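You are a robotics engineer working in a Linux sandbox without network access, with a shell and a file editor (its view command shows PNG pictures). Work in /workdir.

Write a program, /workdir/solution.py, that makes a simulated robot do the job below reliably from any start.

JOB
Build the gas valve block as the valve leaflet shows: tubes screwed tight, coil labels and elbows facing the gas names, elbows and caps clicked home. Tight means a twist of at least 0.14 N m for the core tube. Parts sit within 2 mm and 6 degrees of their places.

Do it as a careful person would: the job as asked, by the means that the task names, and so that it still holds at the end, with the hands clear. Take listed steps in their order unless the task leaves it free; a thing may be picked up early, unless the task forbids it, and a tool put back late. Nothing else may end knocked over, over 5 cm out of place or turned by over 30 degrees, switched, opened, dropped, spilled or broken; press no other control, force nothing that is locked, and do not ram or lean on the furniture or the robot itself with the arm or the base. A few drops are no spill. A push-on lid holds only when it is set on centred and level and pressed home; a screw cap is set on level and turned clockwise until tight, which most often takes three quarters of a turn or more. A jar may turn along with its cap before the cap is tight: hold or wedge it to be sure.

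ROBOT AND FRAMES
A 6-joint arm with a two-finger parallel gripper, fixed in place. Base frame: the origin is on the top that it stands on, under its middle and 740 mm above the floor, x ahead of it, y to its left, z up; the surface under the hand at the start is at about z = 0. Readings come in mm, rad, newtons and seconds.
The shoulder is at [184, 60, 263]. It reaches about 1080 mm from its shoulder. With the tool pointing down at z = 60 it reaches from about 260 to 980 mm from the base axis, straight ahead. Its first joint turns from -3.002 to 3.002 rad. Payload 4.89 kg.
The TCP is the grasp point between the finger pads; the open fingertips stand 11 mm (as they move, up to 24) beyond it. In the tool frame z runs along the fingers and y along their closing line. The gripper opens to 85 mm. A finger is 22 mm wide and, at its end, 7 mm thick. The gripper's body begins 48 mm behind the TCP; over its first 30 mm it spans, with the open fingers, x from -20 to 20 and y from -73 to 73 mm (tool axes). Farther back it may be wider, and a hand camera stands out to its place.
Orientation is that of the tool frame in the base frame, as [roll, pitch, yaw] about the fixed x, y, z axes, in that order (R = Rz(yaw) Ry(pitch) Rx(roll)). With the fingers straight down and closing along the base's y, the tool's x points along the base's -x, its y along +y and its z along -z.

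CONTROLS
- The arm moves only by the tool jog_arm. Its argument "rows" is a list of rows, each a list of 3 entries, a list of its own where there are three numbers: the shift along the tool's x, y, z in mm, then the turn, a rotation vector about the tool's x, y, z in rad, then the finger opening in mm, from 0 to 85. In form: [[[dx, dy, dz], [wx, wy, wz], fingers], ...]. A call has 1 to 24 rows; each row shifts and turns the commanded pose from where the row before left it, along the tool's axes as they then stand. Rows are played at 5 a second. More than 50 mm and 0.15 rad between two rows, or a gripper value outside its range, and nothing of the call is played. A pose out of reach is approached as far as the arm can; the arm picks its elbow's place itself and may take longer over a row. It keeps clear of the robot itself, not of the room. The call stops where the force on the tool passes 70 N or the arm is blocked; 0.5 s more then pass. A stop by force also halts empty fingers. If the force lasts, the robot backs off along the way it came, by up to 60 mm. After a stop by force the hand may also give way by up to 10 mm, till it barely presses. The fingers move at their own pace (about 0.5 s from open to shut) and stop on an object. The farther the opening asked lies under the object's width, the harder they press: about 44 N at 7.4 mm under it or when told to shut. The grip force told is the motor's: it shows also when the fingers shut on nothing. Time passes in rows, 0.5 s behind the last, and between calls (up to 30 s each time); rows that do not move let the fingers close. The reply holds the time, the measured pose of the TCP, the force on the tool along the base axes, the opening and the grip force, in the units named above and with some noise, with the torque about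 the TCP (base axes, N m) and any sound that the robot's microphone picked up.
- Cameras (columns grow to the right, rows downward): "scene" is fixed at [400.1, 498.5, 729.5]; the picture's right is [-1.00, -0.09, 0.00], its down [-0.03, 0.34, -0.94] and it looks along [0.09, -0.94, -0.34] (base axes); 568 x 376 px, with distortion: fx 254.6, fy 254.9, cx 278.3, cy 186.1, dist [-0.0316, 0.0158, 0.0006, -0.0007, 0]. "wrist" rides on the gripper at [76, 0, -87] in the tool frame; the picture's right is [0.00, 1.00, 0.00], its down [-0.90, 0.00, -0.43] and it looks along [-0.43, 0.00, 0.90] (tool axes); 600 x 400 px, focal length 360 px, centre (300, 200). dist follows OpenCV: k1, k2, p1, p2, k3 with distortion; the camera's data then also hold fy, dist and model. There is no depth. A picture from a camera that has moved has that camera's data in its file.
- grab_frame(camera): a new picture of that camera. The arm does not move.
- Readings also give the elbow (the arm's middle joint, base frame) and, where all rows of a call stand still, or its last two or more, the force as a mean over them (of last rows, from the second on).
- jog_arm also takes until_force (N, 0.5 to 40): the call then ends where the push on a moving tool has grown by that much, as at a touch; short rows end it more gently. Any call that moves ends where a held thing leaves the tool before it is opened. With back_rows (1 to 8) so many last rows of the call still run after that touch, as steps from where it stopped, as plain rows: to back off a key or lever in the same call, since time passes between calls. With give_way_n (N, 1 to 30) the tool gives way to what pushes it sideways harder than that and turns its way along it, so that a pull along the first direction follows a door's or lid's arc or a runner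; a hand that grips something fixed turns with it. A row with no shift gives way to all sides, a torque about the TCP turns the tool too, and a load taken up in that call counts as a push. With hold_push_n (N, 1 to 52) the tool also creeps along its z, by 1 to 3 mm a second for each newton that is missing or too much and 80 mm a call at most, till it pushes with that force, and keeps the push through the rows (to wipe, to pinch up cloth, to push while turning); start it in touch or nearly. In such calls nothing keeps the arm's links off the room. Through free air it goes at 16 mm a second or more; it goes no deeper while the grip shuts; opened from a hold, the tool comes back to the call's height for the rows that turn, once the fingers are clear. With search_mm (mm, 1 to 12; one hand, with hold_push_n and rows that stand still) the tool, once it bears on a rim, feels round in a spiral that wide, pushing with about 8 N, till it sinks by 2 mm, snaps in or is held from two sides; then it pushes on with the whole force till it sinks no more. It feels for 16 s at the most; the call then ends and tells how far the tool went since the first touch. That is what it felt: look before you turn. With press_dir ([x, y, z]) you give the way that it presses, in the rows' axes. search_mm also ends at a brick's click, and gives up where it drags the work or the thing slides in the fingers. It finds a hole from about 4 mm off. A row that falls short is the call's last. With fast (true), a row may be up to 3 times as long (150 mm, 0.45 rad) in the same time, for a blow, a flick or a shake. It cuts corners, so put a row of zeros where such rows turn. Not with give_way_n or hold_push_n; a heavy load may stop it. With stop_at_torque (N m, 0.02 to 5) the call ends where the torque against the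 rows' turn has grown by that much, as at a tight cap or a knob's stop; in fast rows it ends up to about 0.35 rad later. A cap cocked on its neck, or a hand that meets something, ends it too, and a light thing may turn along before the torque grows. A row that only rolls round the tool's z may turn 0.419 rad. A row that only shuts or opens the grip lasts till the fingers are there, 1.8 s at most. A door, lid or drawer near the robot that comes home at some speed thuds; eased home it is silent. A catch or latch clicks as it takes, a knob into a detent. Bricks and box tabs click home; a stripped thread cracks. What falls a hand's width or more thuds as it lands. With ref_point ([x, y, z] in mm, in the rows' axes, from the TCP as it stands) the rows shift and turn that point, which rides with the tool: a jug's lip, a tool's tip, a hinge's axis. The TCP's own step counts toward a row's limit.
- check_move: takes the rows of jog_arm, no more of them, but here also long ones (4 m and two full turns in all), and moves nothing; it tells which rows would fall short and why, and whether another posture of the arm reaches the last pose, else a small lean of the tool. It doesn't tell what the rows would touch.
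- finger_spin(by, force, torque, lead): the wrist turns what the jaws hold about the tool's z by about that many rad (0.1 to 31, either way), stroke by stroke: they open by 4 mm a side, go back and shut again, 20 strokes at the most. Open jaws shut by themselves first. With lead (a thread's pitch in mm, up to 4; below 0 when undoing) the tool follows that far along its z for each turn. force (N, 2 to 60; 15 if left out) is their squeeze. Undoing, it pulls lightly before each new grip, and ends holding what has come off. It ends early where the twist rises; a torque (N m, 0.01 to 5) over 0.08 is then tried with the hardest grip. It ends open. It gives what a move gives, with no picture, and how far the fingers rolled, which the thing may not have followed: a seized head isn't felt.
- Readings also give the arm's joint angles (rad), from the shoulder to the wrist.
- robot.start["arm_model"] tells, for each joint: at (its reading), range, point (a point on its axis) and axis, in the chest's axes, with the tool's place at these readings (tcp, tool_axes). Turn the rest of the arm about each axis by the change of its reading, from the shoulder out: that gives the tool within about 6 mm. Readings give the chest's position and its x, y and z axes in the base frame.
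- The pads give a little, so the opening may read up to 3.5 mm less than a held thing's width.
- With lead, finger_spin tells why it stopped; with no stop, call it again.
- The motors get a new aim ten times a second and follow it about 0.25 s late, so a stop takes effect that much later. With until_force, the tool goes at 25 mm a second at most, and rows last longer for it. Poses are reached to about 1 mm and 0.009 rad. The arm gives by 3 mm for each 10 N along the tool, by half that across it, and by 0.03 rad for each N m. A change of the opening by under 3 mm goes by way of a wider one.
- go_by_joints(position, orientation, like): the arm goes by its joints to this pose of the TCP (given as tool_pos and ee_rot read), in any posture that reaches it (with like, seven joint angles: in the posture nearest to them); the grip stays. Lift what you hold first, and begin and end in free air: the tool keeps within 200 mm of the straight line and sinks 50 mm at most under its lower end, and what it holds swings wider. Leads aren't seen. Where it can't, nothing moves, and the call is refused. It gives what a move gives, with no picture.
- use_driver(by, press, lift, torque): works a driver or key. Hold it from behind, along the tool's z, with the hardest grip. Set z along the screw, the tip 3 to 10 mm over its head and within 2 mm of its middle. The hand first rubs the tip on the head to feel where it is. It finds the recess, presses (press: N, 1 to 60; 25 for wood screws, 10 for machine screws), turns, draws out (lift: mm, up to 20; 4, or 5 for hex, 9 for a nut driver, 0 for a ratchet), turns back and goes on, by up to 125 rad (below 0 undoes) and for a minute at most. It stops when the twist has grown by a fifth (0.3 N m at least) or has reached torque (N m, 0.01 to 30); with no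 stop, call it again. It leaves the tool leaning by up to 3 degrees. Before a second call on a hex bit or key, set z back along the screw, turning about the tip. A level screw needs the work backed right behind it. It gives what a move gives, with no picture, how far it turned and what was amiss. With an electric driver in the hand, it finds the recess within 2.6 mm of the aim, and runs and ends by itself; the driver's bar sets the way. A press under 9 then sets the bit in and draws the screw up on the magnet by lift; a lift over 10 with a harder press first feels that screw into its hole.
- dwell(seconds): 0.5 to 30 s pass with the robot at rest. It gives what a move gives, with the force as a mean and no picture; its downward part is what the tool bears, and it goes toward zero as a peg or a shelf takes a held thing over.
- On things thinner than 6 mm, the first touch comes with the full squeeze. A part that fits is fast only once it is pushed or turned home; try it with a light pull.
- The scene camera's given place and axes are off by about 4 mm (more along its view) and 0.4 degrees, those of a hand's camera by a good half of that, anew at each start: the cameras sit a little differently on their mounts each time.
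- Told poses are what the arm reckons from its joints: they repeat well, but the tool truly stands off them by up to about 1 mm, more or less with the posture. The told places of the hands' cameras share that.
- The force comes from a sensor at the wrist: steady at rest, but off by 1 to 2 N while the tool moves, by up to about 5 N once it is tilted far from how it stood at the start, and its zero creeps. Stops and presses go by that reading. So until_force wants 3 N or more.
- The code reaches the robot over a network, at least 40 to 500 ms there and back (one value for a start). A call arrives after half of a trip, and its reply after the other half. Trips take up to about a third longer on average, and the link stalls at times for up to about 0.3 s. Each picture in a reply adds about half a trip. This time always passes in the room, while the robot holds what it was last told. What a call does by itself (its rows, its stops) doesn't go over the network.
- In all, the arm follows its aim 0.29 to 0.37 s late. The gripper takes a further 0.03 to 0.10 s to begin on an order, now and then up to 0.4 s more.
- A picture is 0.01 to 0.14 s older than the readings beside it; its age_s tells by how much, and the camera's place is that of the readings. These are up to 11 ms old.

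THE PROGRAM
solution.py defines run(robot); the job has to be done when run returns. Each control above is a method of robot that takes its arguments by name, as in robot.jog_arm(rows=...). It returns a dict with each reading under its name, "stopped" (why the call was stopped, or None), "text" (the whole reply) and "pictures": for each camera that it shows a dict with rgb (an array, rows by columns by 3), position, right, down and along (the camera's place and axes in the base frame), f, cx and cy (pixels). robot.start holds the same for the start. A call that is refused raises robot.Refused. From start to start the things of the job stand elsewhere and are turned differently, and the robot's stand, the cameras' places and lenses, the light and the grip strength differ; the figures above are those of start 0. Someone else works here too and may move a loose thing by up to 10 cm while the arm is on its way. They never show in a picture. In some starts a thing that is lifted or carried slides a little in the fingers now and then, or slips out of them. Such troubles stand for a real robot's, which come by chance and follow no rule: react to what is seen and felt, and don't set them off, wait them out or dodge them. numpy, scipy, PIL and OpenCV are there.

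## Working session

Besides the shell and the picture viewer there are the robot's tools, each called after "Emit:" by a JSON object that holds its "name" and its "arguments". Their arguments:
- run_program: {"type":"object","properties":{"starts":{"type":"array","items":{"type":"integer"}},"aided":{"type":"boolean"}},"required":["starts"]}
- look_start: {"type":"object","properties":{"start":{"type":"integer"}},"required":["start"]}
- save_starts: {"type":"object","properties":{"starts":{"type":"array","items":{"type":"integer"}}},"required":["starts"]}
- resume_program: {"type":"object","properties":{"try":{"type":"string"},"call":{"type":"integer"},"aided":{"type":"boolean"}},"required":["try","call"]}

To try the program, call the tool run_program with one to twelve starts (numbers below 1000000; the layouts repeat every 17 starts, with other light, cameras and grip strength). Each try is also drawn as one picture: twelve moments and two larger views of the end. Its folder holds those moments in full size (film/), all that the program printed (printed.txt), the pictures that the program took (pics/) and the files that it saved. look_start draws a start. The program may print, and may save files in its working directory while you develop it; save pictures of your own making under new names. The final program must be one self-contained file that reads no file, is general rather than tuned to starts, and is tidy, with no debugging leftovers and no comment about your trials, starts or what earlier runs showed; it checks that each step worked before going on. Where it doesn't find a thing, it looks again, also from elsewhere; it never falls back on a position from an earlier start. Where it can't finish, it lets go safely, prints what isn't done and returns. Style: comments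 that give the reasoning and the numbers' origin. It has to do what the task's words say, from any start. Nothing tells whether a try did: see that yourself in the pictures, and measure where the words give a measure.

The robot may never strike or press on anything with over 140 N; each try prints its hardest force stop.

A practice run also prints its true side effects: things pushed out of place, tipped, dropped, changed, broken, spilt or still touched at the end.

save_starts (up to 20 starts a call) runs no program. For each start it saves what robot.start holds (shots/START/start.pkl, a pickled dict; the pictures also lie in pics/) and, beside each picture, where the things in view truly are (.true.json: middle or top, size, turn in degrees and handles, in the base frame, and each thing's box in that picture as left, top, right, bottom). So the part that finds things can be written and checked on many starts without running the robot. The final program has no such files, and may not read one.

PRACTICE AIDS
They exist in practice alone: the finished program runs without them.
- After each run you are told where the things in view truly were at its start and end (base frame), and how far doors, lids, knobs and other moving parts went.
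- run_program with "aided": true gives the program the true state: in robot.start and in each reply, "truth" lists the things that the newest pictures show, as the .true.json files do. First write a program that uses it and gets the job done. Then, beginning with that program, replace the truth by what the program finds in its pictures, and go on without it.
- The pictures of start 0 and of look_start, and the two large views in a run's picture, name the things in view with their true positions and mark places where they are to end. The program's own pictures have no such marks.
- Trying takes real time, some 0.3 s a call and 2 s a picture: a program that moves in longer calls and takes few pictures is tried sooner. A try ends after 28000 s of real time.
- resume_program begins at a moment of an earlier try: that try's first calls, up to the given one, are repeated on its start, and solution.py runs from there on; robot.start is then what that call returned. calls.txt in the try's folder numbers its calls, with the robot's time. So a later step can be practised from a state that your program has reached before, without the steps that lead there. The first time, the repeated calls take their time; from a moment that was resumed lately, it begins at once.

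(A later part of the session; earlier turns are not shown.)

```bash
cd /workdir && cat src/s6*
```

```text
# ---------------------------------------------------------------------------------------------
# Keeping clear, and planning ways, views and grips
# ---------------------------------------------------------------------------------------------

FAR = 20.  # mm: gaps are not told apart beyond this


def segment_distance(points, a, b):
    along = np.clip((points - a) @ (b - a) / ((b - a) @ (b - a)), 0, 1)
    return np.linalg.norm(points - a - along[:, None] * (b - a), axis=1)


def own_gap(links, arm, radii, hand):
    """How far the robot stays from itself, beyond the distances at which check_move safely lets a move pass."""
    plate, mast, column = STAND.shape
    wrist, upper_arm, forearm = arm[24:48], links[0][:2], links[2][:2]
    return min((mast.distance(arm) - radii).min() - 3, plate.distance(wrist).min() - 76,
               column.distance(wrist).min() - 72, column.distance(hand).min() - 36,
               segment_distance(wrist, *upper_arm).min() - 128, segment_distance(hand, *upper_arm).min() - 95,
               segment_distance(hand, *forearm).min() - 62)


def gaps(bodies, tool, opening, held=None, strict=True):
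    """How far arm, hand and held part stay from the end of the reach, the bench, the robot's foot and each body.

    None if the arm cannot take the pose, or, if strict, only without a margin."""
    q = joints_for(tool)
    if q is None or strict and not within(q, PLAN_RANGES):
        return None
    links = arm_at(q)[1]
    arm = np.vstack([a + np.outer(np.arange(8) / 7, b - a) for a, b, _ in links])
    radii = np.repeat([radius for _, _, radius in links], 8)
    hand, margins = hand_balls(int(np.ceil(opening)))
    hand = apply(tool, hand)
    if own_gap(links, arm, radii, hand[::5]) < (0 if strict else -12):
        return None
    load = apply(tool @ held.pose, surface_of(held.shape)) if held else np.zeros((0, 3))
    points, radii = np.vstack([hand, load, arm]), np.r_[margins, np.zeros(len(load)), radii]
    bottoms = points[:, 2] - radii
    low = bottoms < 105 + FAR
    low_points, low_radii = points[low], radii[low]
    found = [min(FAR, (UPPER_ARM + FOREARM) * (1 - np.cos(q[2] / 2))), min(FAR, bottoms.min()),
             STAND.gap(points[:-len(arm)], radii[:-len(arm)], FAR)]
    for body in bodies:
        if body.hull.high[2] > 105:
            found.append(body.gap(points, radii, FAR))
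        else:
            near = low.any() and body.hull.distance(body.local(tool[:3, 3])) < 300
            found.append(body.gap(low_points, low_radii, FAR) if near else FAR)
    return np.array(found)


def clearance(bodies, tool, opening, held=None, strict=True):
    found = gaps(bodies, tool, opening, held, strict)
    return -np.inf if found is None else found.min()


def crowding(bodies, stages):
    """A cost that grows as the stages (tool, opening, held) come close to anything; infinite under 1 mm."""
    least = FAR
    for stage in stages:
        found = gaps(bodies, *stage)
        if found is None or found.min() < 1:
            return np.inf
        least = np.minimum(least, found)
    return (4 / least - 4 / FAR).sum()


def line(start, goal, step=45., turn=.14):
    """Poses along the straight way, close enough together for the rows of jog_arm."""
    whole = turn_between(start, goal)
    count = int(np.ceil(max(1, apart(start, goal) / step, np.linalg.norm(whole) / turn)))
    return [pose(start[:3, :3] @ Rotation.from_rotvec(whole * share).as_matrix(),
                 start[:3, 3] + (goal - start)[:3, 3] * share) for share in np.arange(1, count + 1) / count]


def joint_path(stops):
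    """Poses that join the stops by even turns of the joints, three to a row; None if one is out of reach."""
    joints = [joints_for(stop) for stop in stops]
    if any(q is None for q in joints):
        return None
    path = []
    for a, b in zip(joints, joints[1:]):
        probe = [arm_at(a + (b - a) * k / 8)[0] for k in range(9)]
        rows = 8 * max(max(apart(u, v) / 46, np.linalg.norm(turn_between(u, v)) / .138) for u, v in zip(probe, probe[1:]))
        count = 3 * int(np.ceil(rows))
        path += [arm_at(a + (b - a) * (k + 1) / count)[0] for k in range(count)]
    return path


def lifted(tool, height, righted):
    """The pose raised to a height and with a share of its lean taken out; nearer in or farther out if need be."""
    ahead, outward = tool[:3, 2], unit((tool[:3, 3] - SHOULDER) * [1, 1, 0])
    righting = Rotation.from_rotvec(righted * np.radians(tilt(-ahead)) * unit(cross(UP, ahead)))
    raised = pose(righting.as_matrix() @ tool[:3, :3], (*tool[:2, 3], max(height, tool[2, 3])))
    options = (shift(*-pull * outward) @ raised for pull in (0, 60, 120, 200, 300, -60, -120))
    return next((option for option in options if clearance([], option, 40) > 15), tool)


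def detour(start, goal, free, seed):
    """Stops that join two poses by free turns of the joints, found by growing random trees from both."""
    ends, random = [joints_for(start), joints_for(goal)], np.random.default_rng(seed)
    trees = [[[end]] for end in ends]

    def advance(a, b):
        """The last free posture on the way from a to b, in steps of about 20 mm at the hand."""
        steps = np.linspace(a, b, 2 + int(np.abs(b - a) @ [40, 40, 25, 15, 12, 8]))[1:]
        return [a, *itertools.takewhile(lambda q: free(arm_at(q)[0]), steps)][-1]

    def grow(tree, toward):
        branch = min(tree, key=lambda branch: np.linalg.norm(branch[-1] - toward))
        tree.append(branch + [advance(branch[-1], toward)])
        return tree[-1][-1]

    for k in range(500 * all(end is not None for end in ends)):
        near, far = trees[k % 2], trees[1 - k % 2]
        toward = near[random.integers(len(near))][-1] + random.normal(0, [.15, .2, .25, .4, .4, .6])
        reached = grow(near, toward.clip(*PLAN_RANGES))
        if np.allclose(grow(far, reached), reached):
            rest, stops = trees[0][-1][1:] + trees[1][-1][::-1], [ends[0]]
            while rest:
                skipped = next((i for i in range(len(rest) - 1, 0, -1) if np.allclose(advance(stops[-1], rest[i]), rest[i])), 0)
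                stops, rest = stops + [rest[skipped]], rest[skipped + 1:]
            return [arm_at(q)[0] for q in stops]
    return None


def routes(bodies, start, goal, opening, held=None):
    """Clear ways between two poses, the lowest first: a part that slips out then falls least."""
    ends = [(end, clearance(bodies, end, opening, held, False)) for end in (start, goal)]

    def free(tool):
        """The arm lags and cuts corners, so it gets 15 mm of room, less only close to a tight end."""
        room = min(15, *(max(gap - 1.5, -3) + .06 * apart(tool, end) for end, gap in ends))
        return clearance(bodies, tool, opening, held, min(apart(tool, start), apart(tool, goal)) > 80) >= room

    # With a leaning hand the camera may meet the forearm as the wrist rolls; with an upright one it does not.
    for style in [None, *itertools.product((110, 150, 210, 330, 450), (0, 1))]:
        path = joint_path([start, *(lifted(end, *style) for end in (start, goal) if style), goal])
        if path is not None and all(map(free, path[2::3] + path[::3] + path[1::3])):
            yield path[2::3] or [goal]
    for stops in itertools.takewhile(bool, (detour(start, goal, free, seed) for seed in range(3))):
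        yield joint_path(stops)[2::3]


def views(world, target, distance, azimuth, slant, start):
    """Tool poses that show a point about as asked (azimuth in the block's frame), the best first."""
    frame, now, options = pose(world.block.pose[:3, :3], target), joints_for(start), []
    for turn, lean, roll in itertools.product((0, 25, -25, 55, -55, 90, -90, 135, -135, 180),
                                              {slant, 0, 12, 25, 40, 55}, (0, 45, -45, 90, -90, 180)):
        tool = frame @ view_pose((0, 0, 0), distance, azimuth + turn, lean, roll)
        q = joints_for(tool)
        if q is not None:
            # Looking straight down, it matters only that the picture's long side lies along the bench.
            askew = abs(turn) / 30 + abs(roll) / 90 if slant else abs(np.sin(np.radians(turn + roll))) / 2
            options.append((askew + abs(lean - slant) / 12 + (0 if now is None else .3 * np.abs(q - now).max()), tool))
    for _, tool in sorted(options, key=lambda option: option[0]):
        if world.in_sight(target, (tool @ CAMERA)[:3, 3]) and clearance(world.bodies(), tool, 85) >= FAR:
            yield tool


def faces(left, right, low, high):
    """Points at which both pads can bear, in the plane between them."""
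    return np.array([(x, 0, z) for x in np.arange(left, right + .1, 2) for z in np.arange(low, high + .1, 1.)])


def by_the_ends(low, high, outer, inner=0):
    """The frame, width and bearing points of a pinch along a part's z, on faces between two radii."""
    points = faces(-16, 16, -16, 16)
    radii = np.linalg.norm(points, axis=1)
    return shift(z=(low + high) / 2) @ spin(0, 90), high - low, points[(radii >= inner) & (radii < outer)]


def holds_on(kind):
    """Where a part can be pinched: a frame whose y is the closing line, the width, the bearing points and a cost."""
    if kind is PLUNGER:
        return [(pose(), 11.9, faces(0, 0, 2, 38), 0), (*by_the_ends(0, 40, 4.7), 2)]
    if kind is TUBE:
        return [(pose(), 17, faces(0, 0, 19, 50), 0), (pose(), 28.1, faces(0, 0, 7, 18), 0), (*by_the_ends(0, 60, 4.1), 3)]
    if kind is CAP:
        return [(pose(), 22.2, faces(0, 0, 0, 11), 0), (*by_the_ends(0, 12.5, 9.7, 5), 1)]
    if kind is COIL:
        return [(spin(2, 90), 32, faces(-16, 16, 2, 32), 0), (shift(y=1.5), 39, faces(-10, 10, 6, 28), 1),
                (*by_the_ends(0, 34, 19, 10), 1)]
    hose = faces(-6, 6, -6, 6)
    return [(spin(2, 90), 16, faces(-7, 7, -9, 7), 0), (shift(y=-8.25), 32.5, hose[np.linalg.norm(hose, axis=1) < 7.3], 1),
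            (*by_the_ends(-23, 8, 4.1), 2)]


@lru_cache(None)
def grips_on(kind, skew):
    """All grips on a part with the pads so many degrees askew, as arrays: the tool's pose in the part's frame,
    the width, a cost, a number shared by grips that differ only by a shift, and the fingertips' corners."""
    rows = []
    for group, ((frame, width, bearing, extra), angle) in enumerate(itertools.product(holds_on(kind), range(0, 360, 15))):
        # The turns of a round part about its axis are tried later, and they include the mirrored side grips.
        axial = kind.is_round and abs(frame[2, 1]) > .5
        if axial and angle:
            continue
        axes = frame @ spin(1, angle)
        bearing, skin = bearing @ spin(1, angle)[:3, :3], apply(inverse(axes), surface_of(kind.shape, 2.))
        wider, middle = skin[np.abs(skin[:, 1]) > width / 2 + .4], skin.mean(0)
        for x in np.arange(-40, 41, 2.):
            inside, blocking = bearing[np.abs(bearing[:, 0] - x) < 10], wider[np.abs(wider[:, 0] - x) < PAD_HALF + 2]
            for depth in np.arange(inside[:, 2].min() + 3, inside[:, 2].max() + 6, 1.5) if len(inside) else ():
                pinched = inside[(inside[:, 2] < depth - .5) & (inside[:, 2] > depth - 34)]
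                # Only friction keeps the part from turning between the pads, so the spread of the points counts.
                spread = np.sqrt(pinched.var(0).sum()) if len(pinched) else 0
                if spread < 2 or (blocking[:, 2] < depth + 2).any():
                    continue
                centre, overlap = pinched.mean(0), depth - pinched[:, 2].min()
                cost = extra + 10 / spread + (5 / overlap) ** 2 + .15 * abs(centre[0] - x) + .03 * np.linalg.norm(centre - middle)
                for flip in (0, 1) if axial or not kind.is_round else (0,):
                    tool = axes @ shift(x, 0, depth) @ spin(0, skew) @ shift(z=-fingertip(width)) @ spin(2, 180 * flip)
                    rows.append((tool, width, cost, 2 * group + flip))
    tools, widths, costs, groups = map(np.array, zip(*rows))
    corners = np.stack([np.c_[np.full(len(rows), x), side * (widths / 2 + out), fingertip(widths), np.ones(len(rows))]
                        for x in (-PAD_HALF, PAD_HALF) for side in (-1, 1) for out in (0, 12)], 1)
    return tools, widths, costs, groups, corners @ tools.transpose(0, 2, 1)


# Where a part is to go: the poses that would do, the level under the fingers, and how far above its place it
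# first meets what it goes into.
Target = namedtuple('Target', 'poses floor entry')
# A way to take a part there: the tool at the pick, the part's pose in the tool's frame and its width, the opening
# before, the shifts of the way out, and the tool at the target.
Move = namedtuple('Move', 'cost pick held width opening way_out place')
HOVER = 60.  # mm back from a pick, where the part is in the middle of the picture
LET_GO = 8.  # mm that the fingers open to release


def turned_copies(kind, at):
    return [at @ spin(2, angle) for angle in range(0, 360, 15)] if kind.is_round else [at]


def ways_out(tool):
    """Straight up; or, from under the robot's plate, a little up, out sideways and then up."""
    yield [shift(z=30), shift(z=55)]
    for far in (20, 45, 70):
        aside = shift(*-far * unit(tool[:3, 2] * [1, 1, 0]))
        yield [shift(z=14), shift(z=14) @ aside, shift(z=55) @ aside]


def pick_option(world, part, tool, width):
    """The cost of this pick, the opening for it and the way out with the part."""
    others, held = world.bodies(part), Part(part.kind, inverse(tool) @ part.pose)
    cost, opening = min((extra + crowding(others, [(tool, width)] + [(tool @ shift(z=-back), width + spare)
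                                                                     for back in (0, 14, 30, 45, HOVER)]), width + spare)
                        for spare, extra in ((16, 0), (8, 1.5)))
    if cost < np.inf and clearance([part], tool, opening) > 1:
        for way in ways_out(tool):
            stages = [step @ tool for step in way]
            if (clearance(others, stages[0], width) > 1
                    and all(clearance([], stage, width, held) > 3 for a, b in zip(stages, stages[1:]) for stage in line(a, b, 12))
                    and all(clearance(others, stage, width, held) > 2 for stage in stages[1:])):
                return cost, opening, way
    return np.inf, None, None


def place_cost(bodies, tool, width, entry):
    return crowding(bodies, [(tool, width + LET_GO), *((shift(z=up) @ tool, width) for up in (0, entry / 2, entry + 15)),
                             *((tool @ shift(z=-back), width + LET_GO) for back in (20, 40, HOVER))])


def plan_moves(world, part, target, start, skew=0, twist=0):
    """Ways to take a part to the target in one grip, the best first; twist turns the grips about the vertical."""
    tools, widths, costs, groups, corners = grips_on(part.kind, skew)
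    twisted = shift(*part.middle) @ spin(2, twist) @ shift(*-part.middle) @ part.pose
    sides = [turned_copies(part.kind, twisted), target.poses]
    floors = [max(min(world.floors(part.middle)), apply(part.pose, part.kind.skin)[:, 2].min()), target.floor]
    # The lean and the room under the fingertips, for every turn of every grip, give a quick lower bound of its cost.
    ups = [np.array(poses)[:, 2] for poses in sides]
    leans = [np.degrees(np.arccos(np.clip(-up[:, :3] @ tools[:, :3, 2].T, -1, 1))) for up in ups]
    rooms = [np.where(lean < 70, (corners @ up.T).min(1).T - floor, 0) for up, lean, floor in zip(ups, leans, floors)]
    v, k = np.nonzero((rooms[0] > 1.3) & (rooms[1] > 1.3).any(0))
    tips = (corners[k] @ np.array(sides[0])[v].transpose(0, 2, 1))[..., :3]
    for body in world.around(part.middle, part, 35):
        rooms[0][v, k] = np.minimum(rooms[0][v, k], body.distance(tips).min(1))
    leans = [(lean / 32) ** 2 for lean in leans]
    bounds = [np.where(room > 1.3, lean + 4 / room.clip(1, FAR) - 4 / FAR, np.inf) for lean, room in zip(leans, rooms)]
    least = costs + bounds[0].min(0) + bounds[1].min(0)
    # Of grips that differ only by a shift, the best and two that reach less deep are enough.
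    chosen, depths = [], {}
    for k in np.argsort(least)[:np.isfinite(least).sum()]:
        depth, before = tools[k, :3, 3] @ tools[k, :3, 2], depths.setdefault(groups[k], [])
        if len(before) < 3 and all(depth < other - 1.4 for other in before):
            before.append(depth)
            chosen.append(k)
    moves, now, others = [], joints_for(start), world.bodies(part)

    def best(side, k, near, rate_tool):
        """The cheapest turn of a grip at the pick or at the target, with a small cost for turning the wrist."""
        options = [(v, joints_for(sides[side][v] @ tools[k])) for v in np.nonzero(np.isfinite(bounds[side][:, k]))[0]]
        options = [(0 if near is None else .2 * abs(q[5] - near[5]), v) for v, q in options if q is not None]
        found = (np.inf, None)
        for turning, v in sorted(options):
            if bounds[side][v, k] + turning < found[0] - .2:
                cost, *details = rate_tool(sides[side][v] @ tools[k])
                found = min(found, (cost + leans[side][v, k] + turning, v, *details), key=lambda option: option[0])
        return found

    for k in chosen:
        if len(moves) > 2 and least[k] > moves[0].cost - .5:
            break
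        pick_cost, v, *details = best(0, k, now, lambda tool: pick_option(world, part, tool, widths[k]))
        if pick_cost < np.inf:
            tool = sides[0][v] @ tools[k]
            cost, v = best(1, k, joints_for(tool), lambda at: (place_cost(others, at, widths[k], target.entry),))
            if cost < np.inf:
                moves.append(Move(costs[k] + pick_cost + cost, tool, inverse(tool) @ twisted, widths[k], *details,
                                  sides[1][v] @ tools[k]))
                moves.sort(key=lambda move: move.cost)
    return moves


# For each kind: how far back from the block's middle it goes, its height there, the level under the
# fingers, and the height at which it first meets what it goes into.
SEATS = {PLUNGER: (BORE_Y, 27, BLOCK_TOP, 43), TUBE: (BORE_Y, 40, BLOCK_TOP, 67), COIL: (BORE_Y, 55, 61, 97),
         CAP: (BORE_Y, 89.5, 89, 97), **{kind: (PORT_Y, 53, BLOCK_TOP, 66) for kind in ELBOWS.values()}}
PERCH = 3.  # mm above its seat at which an elbow is let go if it is not to click yet


def seat_for(world, kind, station):
    y, z, floor, meets = SEATS[kind]
    return Target(turned_copies(kind, world.block.pose @ shift(STATIONS[station], y, z)), floor, meets - z)


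def is_in(part, target):
    """Whether the part is in the target's hole or on its pin, however deep and however turned."""
    x, y, z = (inverse(target.poses[0]) @ part.pose)[:3, 3]
    return np.hypot(x, y) < 3 and z < target.entry - 3 and tilt(part.pose[:3, 2]) < 8


def sits_right(part, seat):
    """Whether the part needs no more than to be screwed or clicked home; 4 degrees leave 2 for the error of sight."""
    return (is_in(part, seat) and (part.pose - seat.poses[0])[2, 3] < 4
            and (part.kind.is_round or np.linalg.norm(turn_between(part.pose, seat.poses[0])) < np.radians(4)))


def swivel(world, part, tool, goal, width):
    """The tool's way that eases a part and turns it in its hole to the goal's yaw; None if that is not clear."""
    eased, grip = part.pose @ shift(z=0 if part.kind is COIL else 2), inverse(part.pose) @ tool
    yaw = np.degrees(turn_between(part.pose, goal)[2])
    path = [eased @ spin(2, angle) @ grip for angle in np.linspace(0, yaw, 2 + int(abs(yaw) / 6))]
    return path if all(clearance(world.bodies(part), stage, width) > 2 for stage in path) else None


def direct_moves(world, part, seat, start):
    """The moves that take a part to its seat. One that is in it already is better turned than taken out."""
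    moves = plan_moves(world, part, seat, start)
    if is_in(part, seat):
        moves = [move if swivel(world, part, move.pick, seat.poses[0], move.width) else move._replace(cost=move.cost + 5)
                 for move in moves]
    return sorted(moves, key=lambda move: move.cost)


def by_the_port(world, part, seat, start):
    """An elbow that cannot go straight home is stood in its port, turned as need be, and gripped anew."""
    turns, found = [seat.poses[0] @ shift(z=PERCH) @ spin(2, yaw) for yaw in range(0, 360, 15)], []
    turns = [at for at in turns if not any(Part(part.kind, at).overlaps(other) for other in world.fitted)]
    lying = part.pose
    while turns and len(found) < 4:
        moves = plan_moves(world, part, Target(turns, seat.floor, seat.entry - PERCH), start)
        if not moves:
            break
        part.pose = moves[0].place @ moves[0].held
        turns = [at for at in turns if not np.allclose(at, part.pose, atol=.01)]
        found += [(moves[0].cost + then.cost, moves[0], Target([part.pose], seat.floor, seat.entry - PERCH))
                  for then in direct_moves(world, part, seat, moves[0].place)[:1]]
        part.pose = lying
    return [(move, target) for _, move, target in sorted(found, key=lambda entry: entry[0])]


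def free_spot(world):
    """A place on the bench in front of the block with room around it, about 560 mm from the robot's axis,
    where the hand can lean every way."""
    points = apply(world.block.pose, [(x, y, 0) for x in range(-400, 401, 20) for y in range(-300, -119, 20)])
    room = np.min([body.distance(points + 3 * UP) for body in world.bodies()], 0)
    return points[np.argmax(np.minimum(room, 130) - .15 * np.abs(np.hypot(*points.T[:2]) - 560))]


def handy(world, part, at):
    """Whether there is room for the lean, 60 percent of the part's, with which it would be picked from this pose."""
    x, y, _ = at[:3, 2]
    tool = shift(*at[:2, 3], 35) @ spin(2, np.degrees(np.arctan2(y, x))) @ spin(1, 180 + .6 * min(90, tilt(at[:3, 2])))
    return clearance(world.bodies(part), tool, 40) > 8


def on_the_bench(world, part, start):
    """Moves that set a part down in the open, as near to upright as one grip can turn it. Nothing has
    to fit there, so in the last resort the pads may meet the part askew."""
    spot, targets = shift(*free_spot(world)), []
    for rest in sorted(part.kind.rests, key=lambda rest: -rest[2, 2]):
        poses = [at @ spin(2, turn) for yaw in range(0, 360, 30) if handy(world, part, at := spot @ spin(2, yaw) @ rest)
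                 for turn in range(0, 360, 45 if part.kind.is_round else 360)]
        if poses and tilt(rest[:3, 2]) < tilt(part.pose[:3, 2]) + 30:
            targets.append(Target(poses, 0., 0.))
            yield from ((move, targets[-1]) for move in plan_moves(world, part, targets[-1], start)[:2])
    askew = [(move.cost + abs(skew + twist) / 10, move, target) for target in targets
             for skew, twist in ((-10, 0), (10, 0), (-20, 0), (20, 0), (0, -20), (0, 20))
             for move in plan_moves(world, part, target, start, skew, twist)[:1]]
    yield from ((move, target) for _, move, target in sorted(askew, key=lambda entry: entry[0]))


def plans(world, kind, seat, start):
    """What could be done next to fill a seat, as (part, move, target), the best first."""
    parts = sorted((part for part in world.loose if part.kind is kind), key=lambda part: apart(part.pose, seat.poses[0]))
    # One that has fallen on the block would be in the way of the others.
    parts = [part for part in parts if is_in(part, seat)] or [part for part in parts if world.on_block(part)] or parts
    options = []
    for part in parts:
        options += [(part, move, seat) for move in direct_moves(world, part, seat, start)[:3]]
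        if options and options[-1][1].cost < 4:
            break
    yield from sorted(options, key=lambda option: option[1].cost)
    for part in parts:
        if kind in ELBOWS.values():
            yield from ((part, *option) for option in by_the_port(world, part, seat, start))
        yield from ((part, *option) for option in on_the_bench(world, part, start))
    # Then a neighbour that may be in the fingers' way is set aside.
    for other in world.loose:
        if other.kind is not kind and any(np.linalg.norm(other.middle - part.middle) < 70 for part in parts):
            yield from ((other, *option) for option in on_the_bench(world, other, start))
    # In the last resort the fingers may brush the leaflet's edge, which gives way by a centimetre without harm.
    brushed = copy(world)
    for give, part in itertools.product((8, 12, 16), parts):
        brushed.leaflet = Body((Tent(give - 211, 211 - give),), world.leaflet.pose @ shift(y=give))
        yield from ((part, *option) for option in on_the_bench(brushed, part, start))


def fresh_plan(options, tried):
    """The first of the plans whose pick has not been tried twice already, else the first of all, if any."""
    first = None
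    for option in options:
        first, pick = first or option, option[1].pick
        # Picks are alike if their axes agree within 8 degrees, whichever finger is on which side.
        if sum(apart(pick, other) < 10 and np.abs((pick * other)[:3, :3].sum(0)).min() > .99 for other in tried) < 2:
            return option
    return first
```

```bash
cd /workdir && cat src/s7* src/s8*
```

```text
# ---------------------------------------------------------------------------------------------
# Moving the arm
# ---------------------------------------------------------------------------------------------

class Mishap(Exception):
    """A step did not go as planned."""


MOST_ROWS = 24
TOUCH = 6.  # N: clear of the force reading's error while moving, and too little to shift a part in the fingers


class Arm:
    def __init__(self, robot):
        self.robot, self.reading = robot, robot.start
        self.aim, self.opening = self.tool, 85.
        self.held, self.held_width, self.clicked = None, 0., False

    @property
    def tool(self):
        return pose(Rotation.from_euler('xyz', self.reading['ee_rot']).as_matrix(), self.reading['tool_pos'])

    @property
    def width(self):
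        return max(0., self.reading['width'])

    def rows(self, poses):
        return [[apply(inverse(a), b[:3, 3]).tolist(), turn_between(a, b).tolist(), float(self.opening)]
                for a, b in zip([self.aim, *poses], poses)]

    def call(self, control, **arguments):
        """Runs one of the robot's controls and returns why it stopped, if it did."""
        try:
            self.reading = control(**arguments)
        except self.robot.Refused as refusal:
            raise Mishap(f'a move was refused: {refusal}')
        self.aim, heard = self.tool, str(self.reading.get('heard'))
        if 'snap' in heard or 'pop' in heard:
            self.clicked = heard.rfind('snap') > heard.rfind('pop')
        if self.held and (self.width < self.held_width - 5 or 'left the tool' in str(self.reading['stopped'])):
            self.held = None
            # If the loss has not stopped this move it stops the next, so that is made one that does not matter.
            self.follow([self.aim @ shift(z=-1), self.aim])
            raise Mishap('the part slipped out')
        if 'leant on' in self.reading['text']:
            raise Mishap('the arm touched something')
        return self.reading['stopped']

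    def follow(self, poses, **options):
        """Plays the poses as rows and returns why it stopped, if it did."""
        for first in range(0, len(poses), MOST_ROWS):
            some = poses[first:first + MOST_ROWS]
            stopped = self.call(self.robot.jog_arm, rows=self.rows(some), **options)
            if stopped:
                return stopped
            self.aim = some[-1]
        return None

    def move(self, poses, **options):
        stopped = self.follow(poses, **options)
        if stopped:
            raise Mishap(f'a move was stopped: {stopped}')

    def slide(self, goal, step=20., force=TOUCH):
        """Goes straight to a pose, or till it touches something, and returns how far short it ends."""
        self.follow(line(self.aim, goal, step, .05), until_force=force)
        return apart(self.tool, goal)

    def settle_at(self, goal):
        """Ends a move in free air. Stops leave the commanded pose a little off the one kept here, so the
        last step is reckoned from the measured pose."""
        self.aim = self.tool
        self.move(line(self.aim, goal, 20.) + [goal] * 2)

    def fingers(self, opening):
        self.opening = opening
        self.move([self.aim] * 2)

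    def can_follow(self, poses):
        some = poses[::-int(np.ceil(len(poses) / MOST_ROWS))][::-1]
        try:
            return 'would fall short' not in self.robot.check_move(rows=self.rows(some))
        except self.robot.Refused:
            return False

    def travel(self, bodies, goal, opening=None):
        """Goes round the bodies to a pose, with the narrower of the old and the new opening on the way."""
        width = self.width if self.held else min(self.opening, opening)
        for path in itertools.islice(routes(bodies, self.aim, goal, width, self.held), 8):
            if self.can_follow(path):
                self.opening = 0. if self.held else width
                self.move(path)
                self.opening = 0. if self.held else opening
                self.settle_at(goal)
                return True
        return False

    def feel(self):
        """Feels round for the hole, pressing straight down."""
        self.follow([self.aim] * 3, hold_push_n=10, search_mm=3, press_dir=(-self.tool[2, :3]).tolist())
        self.aim = self.tool

    def press(self, force):
        """Presses down from up to 8 mm above till it bears this force; the arm gives by 0.3 mm a newton."""
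        self.slide(shift(z=-8 - .3 * force) @ self.aim, 1.5, force)

    def back_off(self, distance=HOVER):
        self.slide(self.aim @ shift(z=-distance), force=15)
# ---------------------------------------------------------------------------------------------
# The job
# ---------------------------------------------------------------------------------------------

# The leaflet's steps, each as (kind, station).
STAGES = [[(kind or ELBOWS[station], station) for station in STATIONS] for kind in (PLUNGER, TUBE, None, COIL, CAP)]
COVERED_BY = {PLUNGER: TUBE, TUBE: COIL}
CLICKS = (CAP, *ELBOWS.values())
# From 370 mm a picture spans 600 x 400 mm, so these points (block's frame) show each place about twice or more.
SURVEY = [(x, 110) for x in range(-450, 451, 180)] + [(x, -160) for x in range(450, -451, -180)]
WIDE = (5, 4, 3, 3, 2, 2, 1.5, 1.5)  # reaches (px) of a fit that may start some millimetres off
TWIST = .22  # N m: well over the 0.14 asked, for the wrist's reading is noisy
PITCH, THREAD = 1.5, 3.  # mm that a tube sinks in one turn, and till it is tight
TRIES = 20  # moves for one part; an awkward one takes three even when all goes well


class Job:
    def __init__(self, robot):
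        self.robot, self.arm, self.world = robot, Arm(robot), None
        self.wood, self.correction = None, np.zeros(6)
        self.done = {}

    # --- looking ---

    def frame(self, camera='wrist'):
        return self.robot.grab_frame(camera=camera)['pictures'][camera]

    def look(self):
        return Look(self.frame(), self.arm.tool, self.arm.width, self.wood, self.correction)

    def travel(self, goal, opening=None):
        if not self.arm.travel(self.world.bodies(), goal, opening):
            raise Mishap('there is no clear way')

    def view(self, point, distance, azimuths, slant):
        """Looks at a point of the block's frame from those of the azimuths to which the camera can get."""
        looks = []
        for azimuth in azimuths:
            options = views(self.world, apply(self.world.block.pose, point), distance, azimuth, slant, self.arm.aim)
            if any(self.arm.travel(self.world.bodies(), tool, 85.) for tool in itertools.islice(options, 5)):
                looks.append(self.look())
        return looks

    def find_block(self):
        """Spots the block from afar and measures it from five sides, which also calibrates the hand camera."""
        start = self.arm.aim
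        # 360 mm is well over the leaflets. If the arm hides the block, it draws in and swings aside.
        drawn_in = lifted(shift(*-.25 * start[:2, 3]) @ start, 450, 0)
        for lookout in (lifted(start, 360, 0), drawn_in, spin(2, 30) @ drawn_in, spin(2, -30) @ drawn_in):
            self.arm.move(line(self.arm.aim, lookout) + [lookout] * 2)
            for camera in ('scene', 'wrist'):
                clarity, block = spot_block([Picture(self.frame(camera))])
                if clarity < .1:
                    continue
                self.world = World(block)
                looks = self.view((0, 0, BLOCK_TOP), 240, (-90, 0, -45, -135, 180), 25)
                if len(looks) < 3:
                    continue
                block, correction, share = calibrate(spot_block(looks[:2])[1], looks, self.correction)
                if share > .75:
                    self.world, self.correction = World(block), correction
                    self.wood = np.median([look.wood for look in looks], 0)
                    return looks
        raise Mishap('the valve block was not found')

    def survey(self, distance=370, slant=0):
        return [look for x, y in SURVEY for look in self.view((x, y, 0), distance, [-90], slant)]

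    def get_to_know(self):
        looks = self.find_block()
        overview = self.survey()
        block, self.correction, _ = calibrate(self.world.block.pose, looks + overview, self.correction)
        self.world.move_block(block)
        self.world.map_bench(overview)
        for kind in STOCK:
            for part in self.world.lying(kind, overview):
                self.world.loose += [part] * self.world.is_new(part)
        self.hunt(overview)

    def blind_spots(self, looks):
        """More looks at the places that fewer than two of these show, such as under the robot's plate."""
        more, world = [], self.world
        foot = world.block.local(np.zeros(3))
        for x, y in itertools.product(range(-480, 481, 60), range(-300, 241, 60)):
            point = apply(world.block.pose, (x, y, 20))
            if (len(world.showing(point, looks + more)) < 2
                    and not any(body.holds(point[None])[0] for body in (STAND, world.leaflet, world.clutter))):
                more += self.view((x, y, 20), 300, [np.degrees(np.arctan2(y - foot[1], x - foot[0]))], 40)
        return more

    def hunt(self, looks, surveyed=True):
        """Searches the looks, and then looks farther and farther, till all the parts are accounted for."""
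        world = self.world
        for more in (list, *[self.survey] * (not surveyed), lambda: self.blind_spots(looks), lambda: self.survey(300, 25)):
            if not any(map(world.lacking, STOCK)):
                return
            fresh = more()
            world.recheck(fresh, world.loose)
            looks += fresh
            for find, kind in itertools.product((world.lying, world.fallen), STOCK):
                if world.lacking(kind):
                    world.blank_known(looks)
                    for part in find(kind, looks)[:world.lacking(kind) + 2]:
                        looks += self.confirm(part) if world.is_new(part) else []
        self.look_at_seats()

    def confirm(self, part):
        """Looks at what seems to be a part from close by, and takes it as one if that bears it out."""
        world = self.world
        looks = self.view(world.block.local(part.middle), 220, (-90, 30, 150), 30)
        shown = world.showing(part.middle, looks)
        if len(shown) > 1:
            part = world.best_twin(world.settle(part.kind, part.pose, shown), shown)
        if part.plausible and world.is_new(part):
            world.loose.append(part)
        return looks

    def front_view(self):
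        return self.view((0, 0, 60), 240, (-115, -65), 40)

    def look_at_seats(self, margin=0.):
        """A missing part may have dropped into its place, where a search would overlook it."""
        world = self.world
        looks = self.front_view() if any(map(world.lacking, STOCK)) else []
        for kind, station in itertools.chain(*STAGES):
            seat = seat_for(world, kind, station)
            part = Part(kind, seat.poses[0])
            taken = any(other.kind is kind and is_in(other, seat) for other in world.loose + world.fitted)
            if looks and world.lacking(kind) and not taken and self.sight_seated(part, looks, margin):
                world.loose.append(part)

    def sight_block(self, looks, held=()):
        """Refits the block from close by, which takes out the arm's error in this posture."""
        world = self.world
        others = [*world.around(world.block.pose[:3, 3], world.block, 150), *held]
        at = fit(BLOCK_MARKS, world.block.pose, looks, LEVEL, others, WIDE)
        if not any(matched(BLOCK_MARKS, at, look, others) > .5 for look in looks):
            raise Mishap('the block is not where it was')
        world.move_block(at)

    def follow_block(self):
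        """Makes sure of the block, which may have been moved."""
        world, before = self.world, self.world.block.pose
        looks = self.view((0, 0, BLOCK_TOP), 330, (-90, -45), 12)
        with suppress(Mishap):
            return self.sight_block(looks)
        if looks:
            world.move_block(fit(BLOCK_MARKS, spot_block(looks)[1], looks, reaches=(8, 6, *WIDE)))
            try:
                self.sight_block(looks)
            except Mishap:
                world.move_block(before)

    def sight_held(self, look, gripped, doubtful):
        """Refits the part in the fingers from its pose as gripped, and returns it in the base frame.

        One view tells a slide downward only poorly from a shift across the fingers. So a slide is believed only
        if it is plain to see, or if the shift would be more than the 2 mm that a pick leaves; and a swing between
        the pads only once the part has failed to go in."""
        kind, tool = gripped.kind, self.arm.tool
        x, y, z = np.c_[tool[:3, :3].T, np.zeros((3, 3))]
        pads = shift(z=fingertip(self.arm.width) - 5)

        def refit(drops, swings, *motions):
            starts = (shift(z=-drop) @ tool @ pads @ spin(1, swing) @ inverse(pads) @ gripped.pose
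                      for drop in drops for swing in swings)
            return max((rated(kind, fit(kind.shape, at, [look], np.array(motions), (), WIDE), [look]) for at in starts),
                       key=lambda part: part.score)

        seen, slid = refit([0], [0], x, y), refit(range(0, 25, 4), [0], FREE[2], y)
        shifted = abs((inverse(tool) @ seen.pose - gripped.pose)[0, 3]) > 2.2
        if slid.edges > .45 and slid.score > seen.score * (1 if shifted or doubtful else 1.5):
            seen = slid
        if doubtful:
            seen = clearly_best([seen, refit((-6, 0, 6), range(-24, 25, 12), x, y, z, np.roll(y, 3))])
        self.arm.held = Part(kind, inverse(tool) @ seen.pose) if seen.edges > .35 else gripped
        return Part(kind, tool @ self.arm.held.pose)

    def sight_seated(self, part, looks, margin=0.):
        """Refits how a part stands in its hole, from two looks also its exact yaw; False if it is not seen there.

        The margin is an extra share of its edges that must show."""
        kind, others = part.kind, self.world.around(part.middle, part)
        if kind is PLUNGER:
            # Steel on the grey block can show as little as a fifth of its edges, too few to fit to;
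            # an empty bore shows under a tenth of them.
            ways = [part.pose] + [part.pose @ kind.overturned] * (len(looks) > 1)
            seen = clearly_best([rated(kind, at, looks, others) for at in ways])
            there = seen.edges > .15 + margin
        else:
            motions = FREE[[2, 5] if len(looks) > 1 and not kind.is_round else [2]]
            starts = (part.pose @ spin(2, yaw) for yaw in range(0, 360, 360 if kind.is_round else 90))
            seen = clearly_best([rated(kind, fit(part.shape, at, looks, motions, others, WIDE), looks, others) for at in starts])
            there = seen.edges > .4 + margin and seen.colour > .3
        if there:
            part.pose = upright_or_not(kind, seen.pose, looks)
        return there

    # --- handling ---

    def pick(self, part, move):
        """Grips the part and returns the tool's pose there."""
        arm, world = self.arm, self.world
        grip = inverse(part.pose) @ move.pick
        self.travel(move.pick @ shift(z=-HOVER), move.opening)
        look = self.look()
        if world.on_block(part):
            self.sight_block([look])
        if world.recheck([look], [part]):
            raise Mishap('the part is not where it was')
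        tool = part.pose @ grip
        if np.linalg.norm(turn_between(tool, move.pick)) > .25 or joints_for(tool) is None:
            raise Mishap('the part lies otherwise than it seemed')
        arm.settle_at(tool @ shift(z=-HOVER))
        if arm.slide(tool) > 2.5:
            raise Mishap('the fingers met something')
        arm.fingers(0.)
        # The pads give by up to 3.5 mm; a part pinched askew reads wider.
        if not -3.5 < arm.width - move.width < 4:
            arm.fingers(move.opening)
            raise Mishap('the part is not between the fingers')
        # The pads centre and square the part; the rest of the arm's error stays in the grip.
        error = np.r_[apply(inverse(arm.tool), tool[:3, 3]), turn_between(arm.tool, tool)] * [1, 0, 1, 0, 1, 0]
        arm.held = Part(part.kind, nudged(pose(), error) @ move.held)
        arm.held_width, arm.clicked = arm.width, part.clicked
        world.loose.remove(part)
        return tool

    def insert(self, at, entry):
        """Takes the held part to a pose in the block, given in the block's frame."""
        arm, world, gripped = self.arm, self.world, self.arm.held

        def goal(up):
            return shift(z=up) @ world.block.pose @ at @ inverse(arm.held.pose)

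        def height():
            return (arm.tool - goal(0))[2, 3]

        self.travel(goal(entry + 15))
        for attempt in range(3):
            look = self.look()
            self.sight_block([look], [self.sight_held(look, gripped, attempt > 0)])
            arm.slide(goal(entry + 5), 4.)
            if height() < entry + 7:
                arm.settle_at(goal(entry + 5))
                arm.slide(goal(0), 2.5)
                # A touch well above the hole's rim is something else, and is not to be rubbed on.
                if 2.5 < height() < entry + 3:
                    arm.feel()
                if height() < max(3, entry / 4):
                    return
            arm.move(line(arm.aim, shift(z=entry + 15 - height()) @ arm.aim, 10.))
            arm.settle_at(goal(entry + 15))
        raise Mishap('the part does not go in')

    def set_down(self, way):
        """Sets the held part down along these poses."""
        self.travel(way[0])
        for tool in way[1:]:
            self.arm.slide(tool, 4.)

    def let_go(self):
        """Opens, backs off and returns the part as it should now stand."""
        arm = self.arm
        part = Part(arm.held.kind, arm.tool @ arm.held.pose)
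        part.clicked, arm.held = arm.clicked, None
        self.world.loose.append(part)
        arm.fingers(arm.width + LET_GO)
        arm.back_off()
        return part

    def carry(self, part, move, target, home):
        """Takes a part to the target, which is its seat if home, and checks that it stands there."""
        arm, world = self.arm, self.world
        at = move.place @ move.held
        in_block = inverse(world.block.pose) @ at
        tool = self.pick(part, move)
        way = [step @ tool for step in move.way_out]
        try:
            turning = is_in(part, target) and swivel(world, part, tool, at, move.width)
            if turning:
                arm.move(turning)
                arm.slide(shift(z=(at - arm.aim @ arm.held.pose)[2, 3]) @ arm.aim, 2.5)
            else:
                arm.move([stage for a, b in zip([arm.aim, *way], way) for stage in line(a, b, 10.)])
                if target.entry:
                    self.insert(in_block, target.entry)
                else:
                    self.set_down([shift(z=up) @ at @ inverse(arm.held.pose) for up in (25, 0)])
            if home and part.kind in CLICKS and not arm.clicked:
                arm.press(24)
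        except Mishap:
            if arm.held:
                self.set_down(way[::-1] + [tool])
                self.let_go()
            raise
        part = self.let_go()
        if target.entry:
            part.pose = world.block.pose @ in_block
            there = self.sight_seated(part, [self.look()])
        else:
            there = not world.recheck([self.look()], [part])
        if not there:
            raise Mishap('the part does not stand where it was put')

    def over(self, part, height, opening):
        """Goes over a part in the block with the fingers straight down; returns the pose that has the
        fingertips at a height in the part's frame."""
        def at_yaw(yaw):
            return shift(*part.pose[:3, 3]) @ spin(2, yaw) @ shift(z=height + fingertip(opening)) @ spin(0, 180)

        def cost(yaw):
            crowded = crowding(self.world.bodies(part), [(shift(z=up) @ at_yaw(yaw), opening) for up in (0, HOVER)])
            return crowded + .2 * abs(joints_for(at_yaw(yaw))[5]) if crowded < np.inf else crowded

        yaw = min(range(0, 360, 15), key=cost)
        if cost(yaw) == np.inf:
            raise Mishap('the part cannot be reached from above')
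        self.travel(shift(z=HOVER) @ at_yaw(yaw), opening)
        self.sight_block([self.look()])
        self.arm.settle_at(shift(z=HOVER) @ at_yaw(yaw))
        return at_yaw(yaw)

    def screw_tight(self, tube, seat):
        """Turns the tube by its nut; that takes about 23 rad of the fingers' roll."""
        arm = self.arm
        to_go = np.clip(THREAD + (tube.pose - seat.poses[0])[2, 3], 0, THREAD)
        tube.pose = seat.poses[0] @ shift(z=to_go - THREAD)
        grip = self.over(tube, 10.5, 38)
        if arm.slide(grip) > 2.5:
            raise Mishap('the fingers met something')
        stops = (arm.call(self.robot.finger_spin, by=12, lead=PITCH, torque=TWIST, force=20) for _ in range(4))
        twisted = 'twist' in next(filter(None, stops), '')
        sunk = (grip - arm.tool)[2, 3]
        if twisted and sunk < to_go - 2:
            # A twist that comes too soon means that the tube is cocked, so it is eased for another try.
            arm.call(self.robot.finger_spin, by=-4, lead=-PITCH, force=40)
            twisted = False
        arm.fingers(38.)
        arm.back_off()
        if not twisted:
            raise Mishap('the tube does not get tight')
        tube.pose = tube.pose @ shift(z=-to_go)

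    def click_home(self, part, seat):
        """Presses on the part's top with the shut fingertips, twice as hard as a click takes."""
        arm = self.arm
        part.pose = shift(z=(seat.poses[0] - part.pose)[2, 3]) @ part.pose
        top = self.over(part, part.hull.high[2], 0)
        arm.slide(shift(z=6) @ top)
        arm.press(30)
        missed = abs((arm.tool - top)[2, 3]) > 3
        arm.back_off()
        if missed:
            raise Mishap('the part could not be pressed home')
        part.clicked = True

    # --- the steps ---

    def fill(self, kind, station):
        """Fits a part of this kind at the station, trying other ways as things go wrong."""
        world, tried, stuck = self.world, [], 0
        for _ in range(TRIES):
            seat = seat_for(world, kind, station)
            part = next((part for part in world.loose if part.kind is kind and sits_right(part, seat)), None)
            try:
                if part is None:
                    plan = fresh_plan(plans(world, kind, seat, self.arm.aim), tried)
                    stuck = 0 if plan else stuck + 1
                    if not plan:
                        raise Mishap('no such part is in reach')
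                    part, move, target = plan
                    tried.append(move.pick)
                    self.carry(part, move, target, target is seat)
                    continue
                if kind is TUBE:
                    self.screw_tight(part, seat)
                elif kind in CLICKS and not part.clicked:
                    self.click_home(part, seat)
                world.loose.remove(part)
                world.fitted.append(part)
                self.done[kind, station] = part
                return
            except Mishap as mishap:
                print(f'{kind.name}, {station} station: {mishap}')
                if stuck > 2:
                    break
                self.recover()
        raise Mishap(f'the {kind.name} of the {station} station could not be fitted')

    def come_free(self):
        """Sets down what the hand may still hold, and draws it back."""
        arm = self.arm
        if arm.held:
            arm.slide(shift(z=-arm.aim[2, 3]) @ arm.aim, 4.)
            self.let_go()
        elif self.world and clearance(self.world.bodies(), arm.aim, arm.width) < FAR:
            arm.back_off()

    def recover(self):
        """Looks anew at the block and at the place where something went wrong."""
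        x, y, _ = self.world.block.local(self.arm.aim[:3, 3])
        with suppress(Mishap):
            self.come_free()
            looks = self.view((x, y, max(self.world.floors(self.arm.aim[:3, 3])) + 10), 300, (-90, -10, -170), 25)
            self.follow_block()
            self.world.recheck(looks, self.world.loose)
            self.look_at_seats(margin=.15)
            self.hunt(looks, surveyed=False)

    def inspect(self):
        """Looks at the fitted parts from the front. Those that are amiss count as loose again."""
        world, looks = self.world, self.front_view()
        try:
            self.sight_block(looks)
        except Mishap:
            return self.follow_block()
        for (kind, station), part in list(self.done.items()):
            seat = seat_for(world, kind, station)
            if (COVERED_BY.get(kind), station) not in self.done and not (
                    self.sight_seated(part, looks) and sits_right(part, seat)
                    and (kind is not TUBE or (part.pose - seat.poses[0])[2, 3] < -THREAD / 2)):
                print(f'{kind.name}, {station} station: it does not sit right')
                del self.done[kind, station]
                world.fitted.remove(part)
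                world.loose.append(part)

    def build(self):
        self.get_to_know()
        steps = []
        for stage in STAGES:
            steps += stage
            for _ in range(4):
                for step in steps:
                    if step not in self.done:
                        self.fill(*step)
                self.inspect()
                if len(self.done) == len(steps):
                    break
            else:
                raise Mishap('a part cannot be made to sit right')


def run(robot):
    job = Job(robot)
    try:
        job.build()
    except Mishap as mishap:
        print(f'Stopped: {mishap}.')
        with suppress(Mishap):
            job.come_free()
    left = [f'{kind.name} ({station})' for stage in STAGES for kind, station in stage if (kind, station) not in job.done]
    print('Not done: ' + ', '.join(left) if left else 'The valve block is built.')
```

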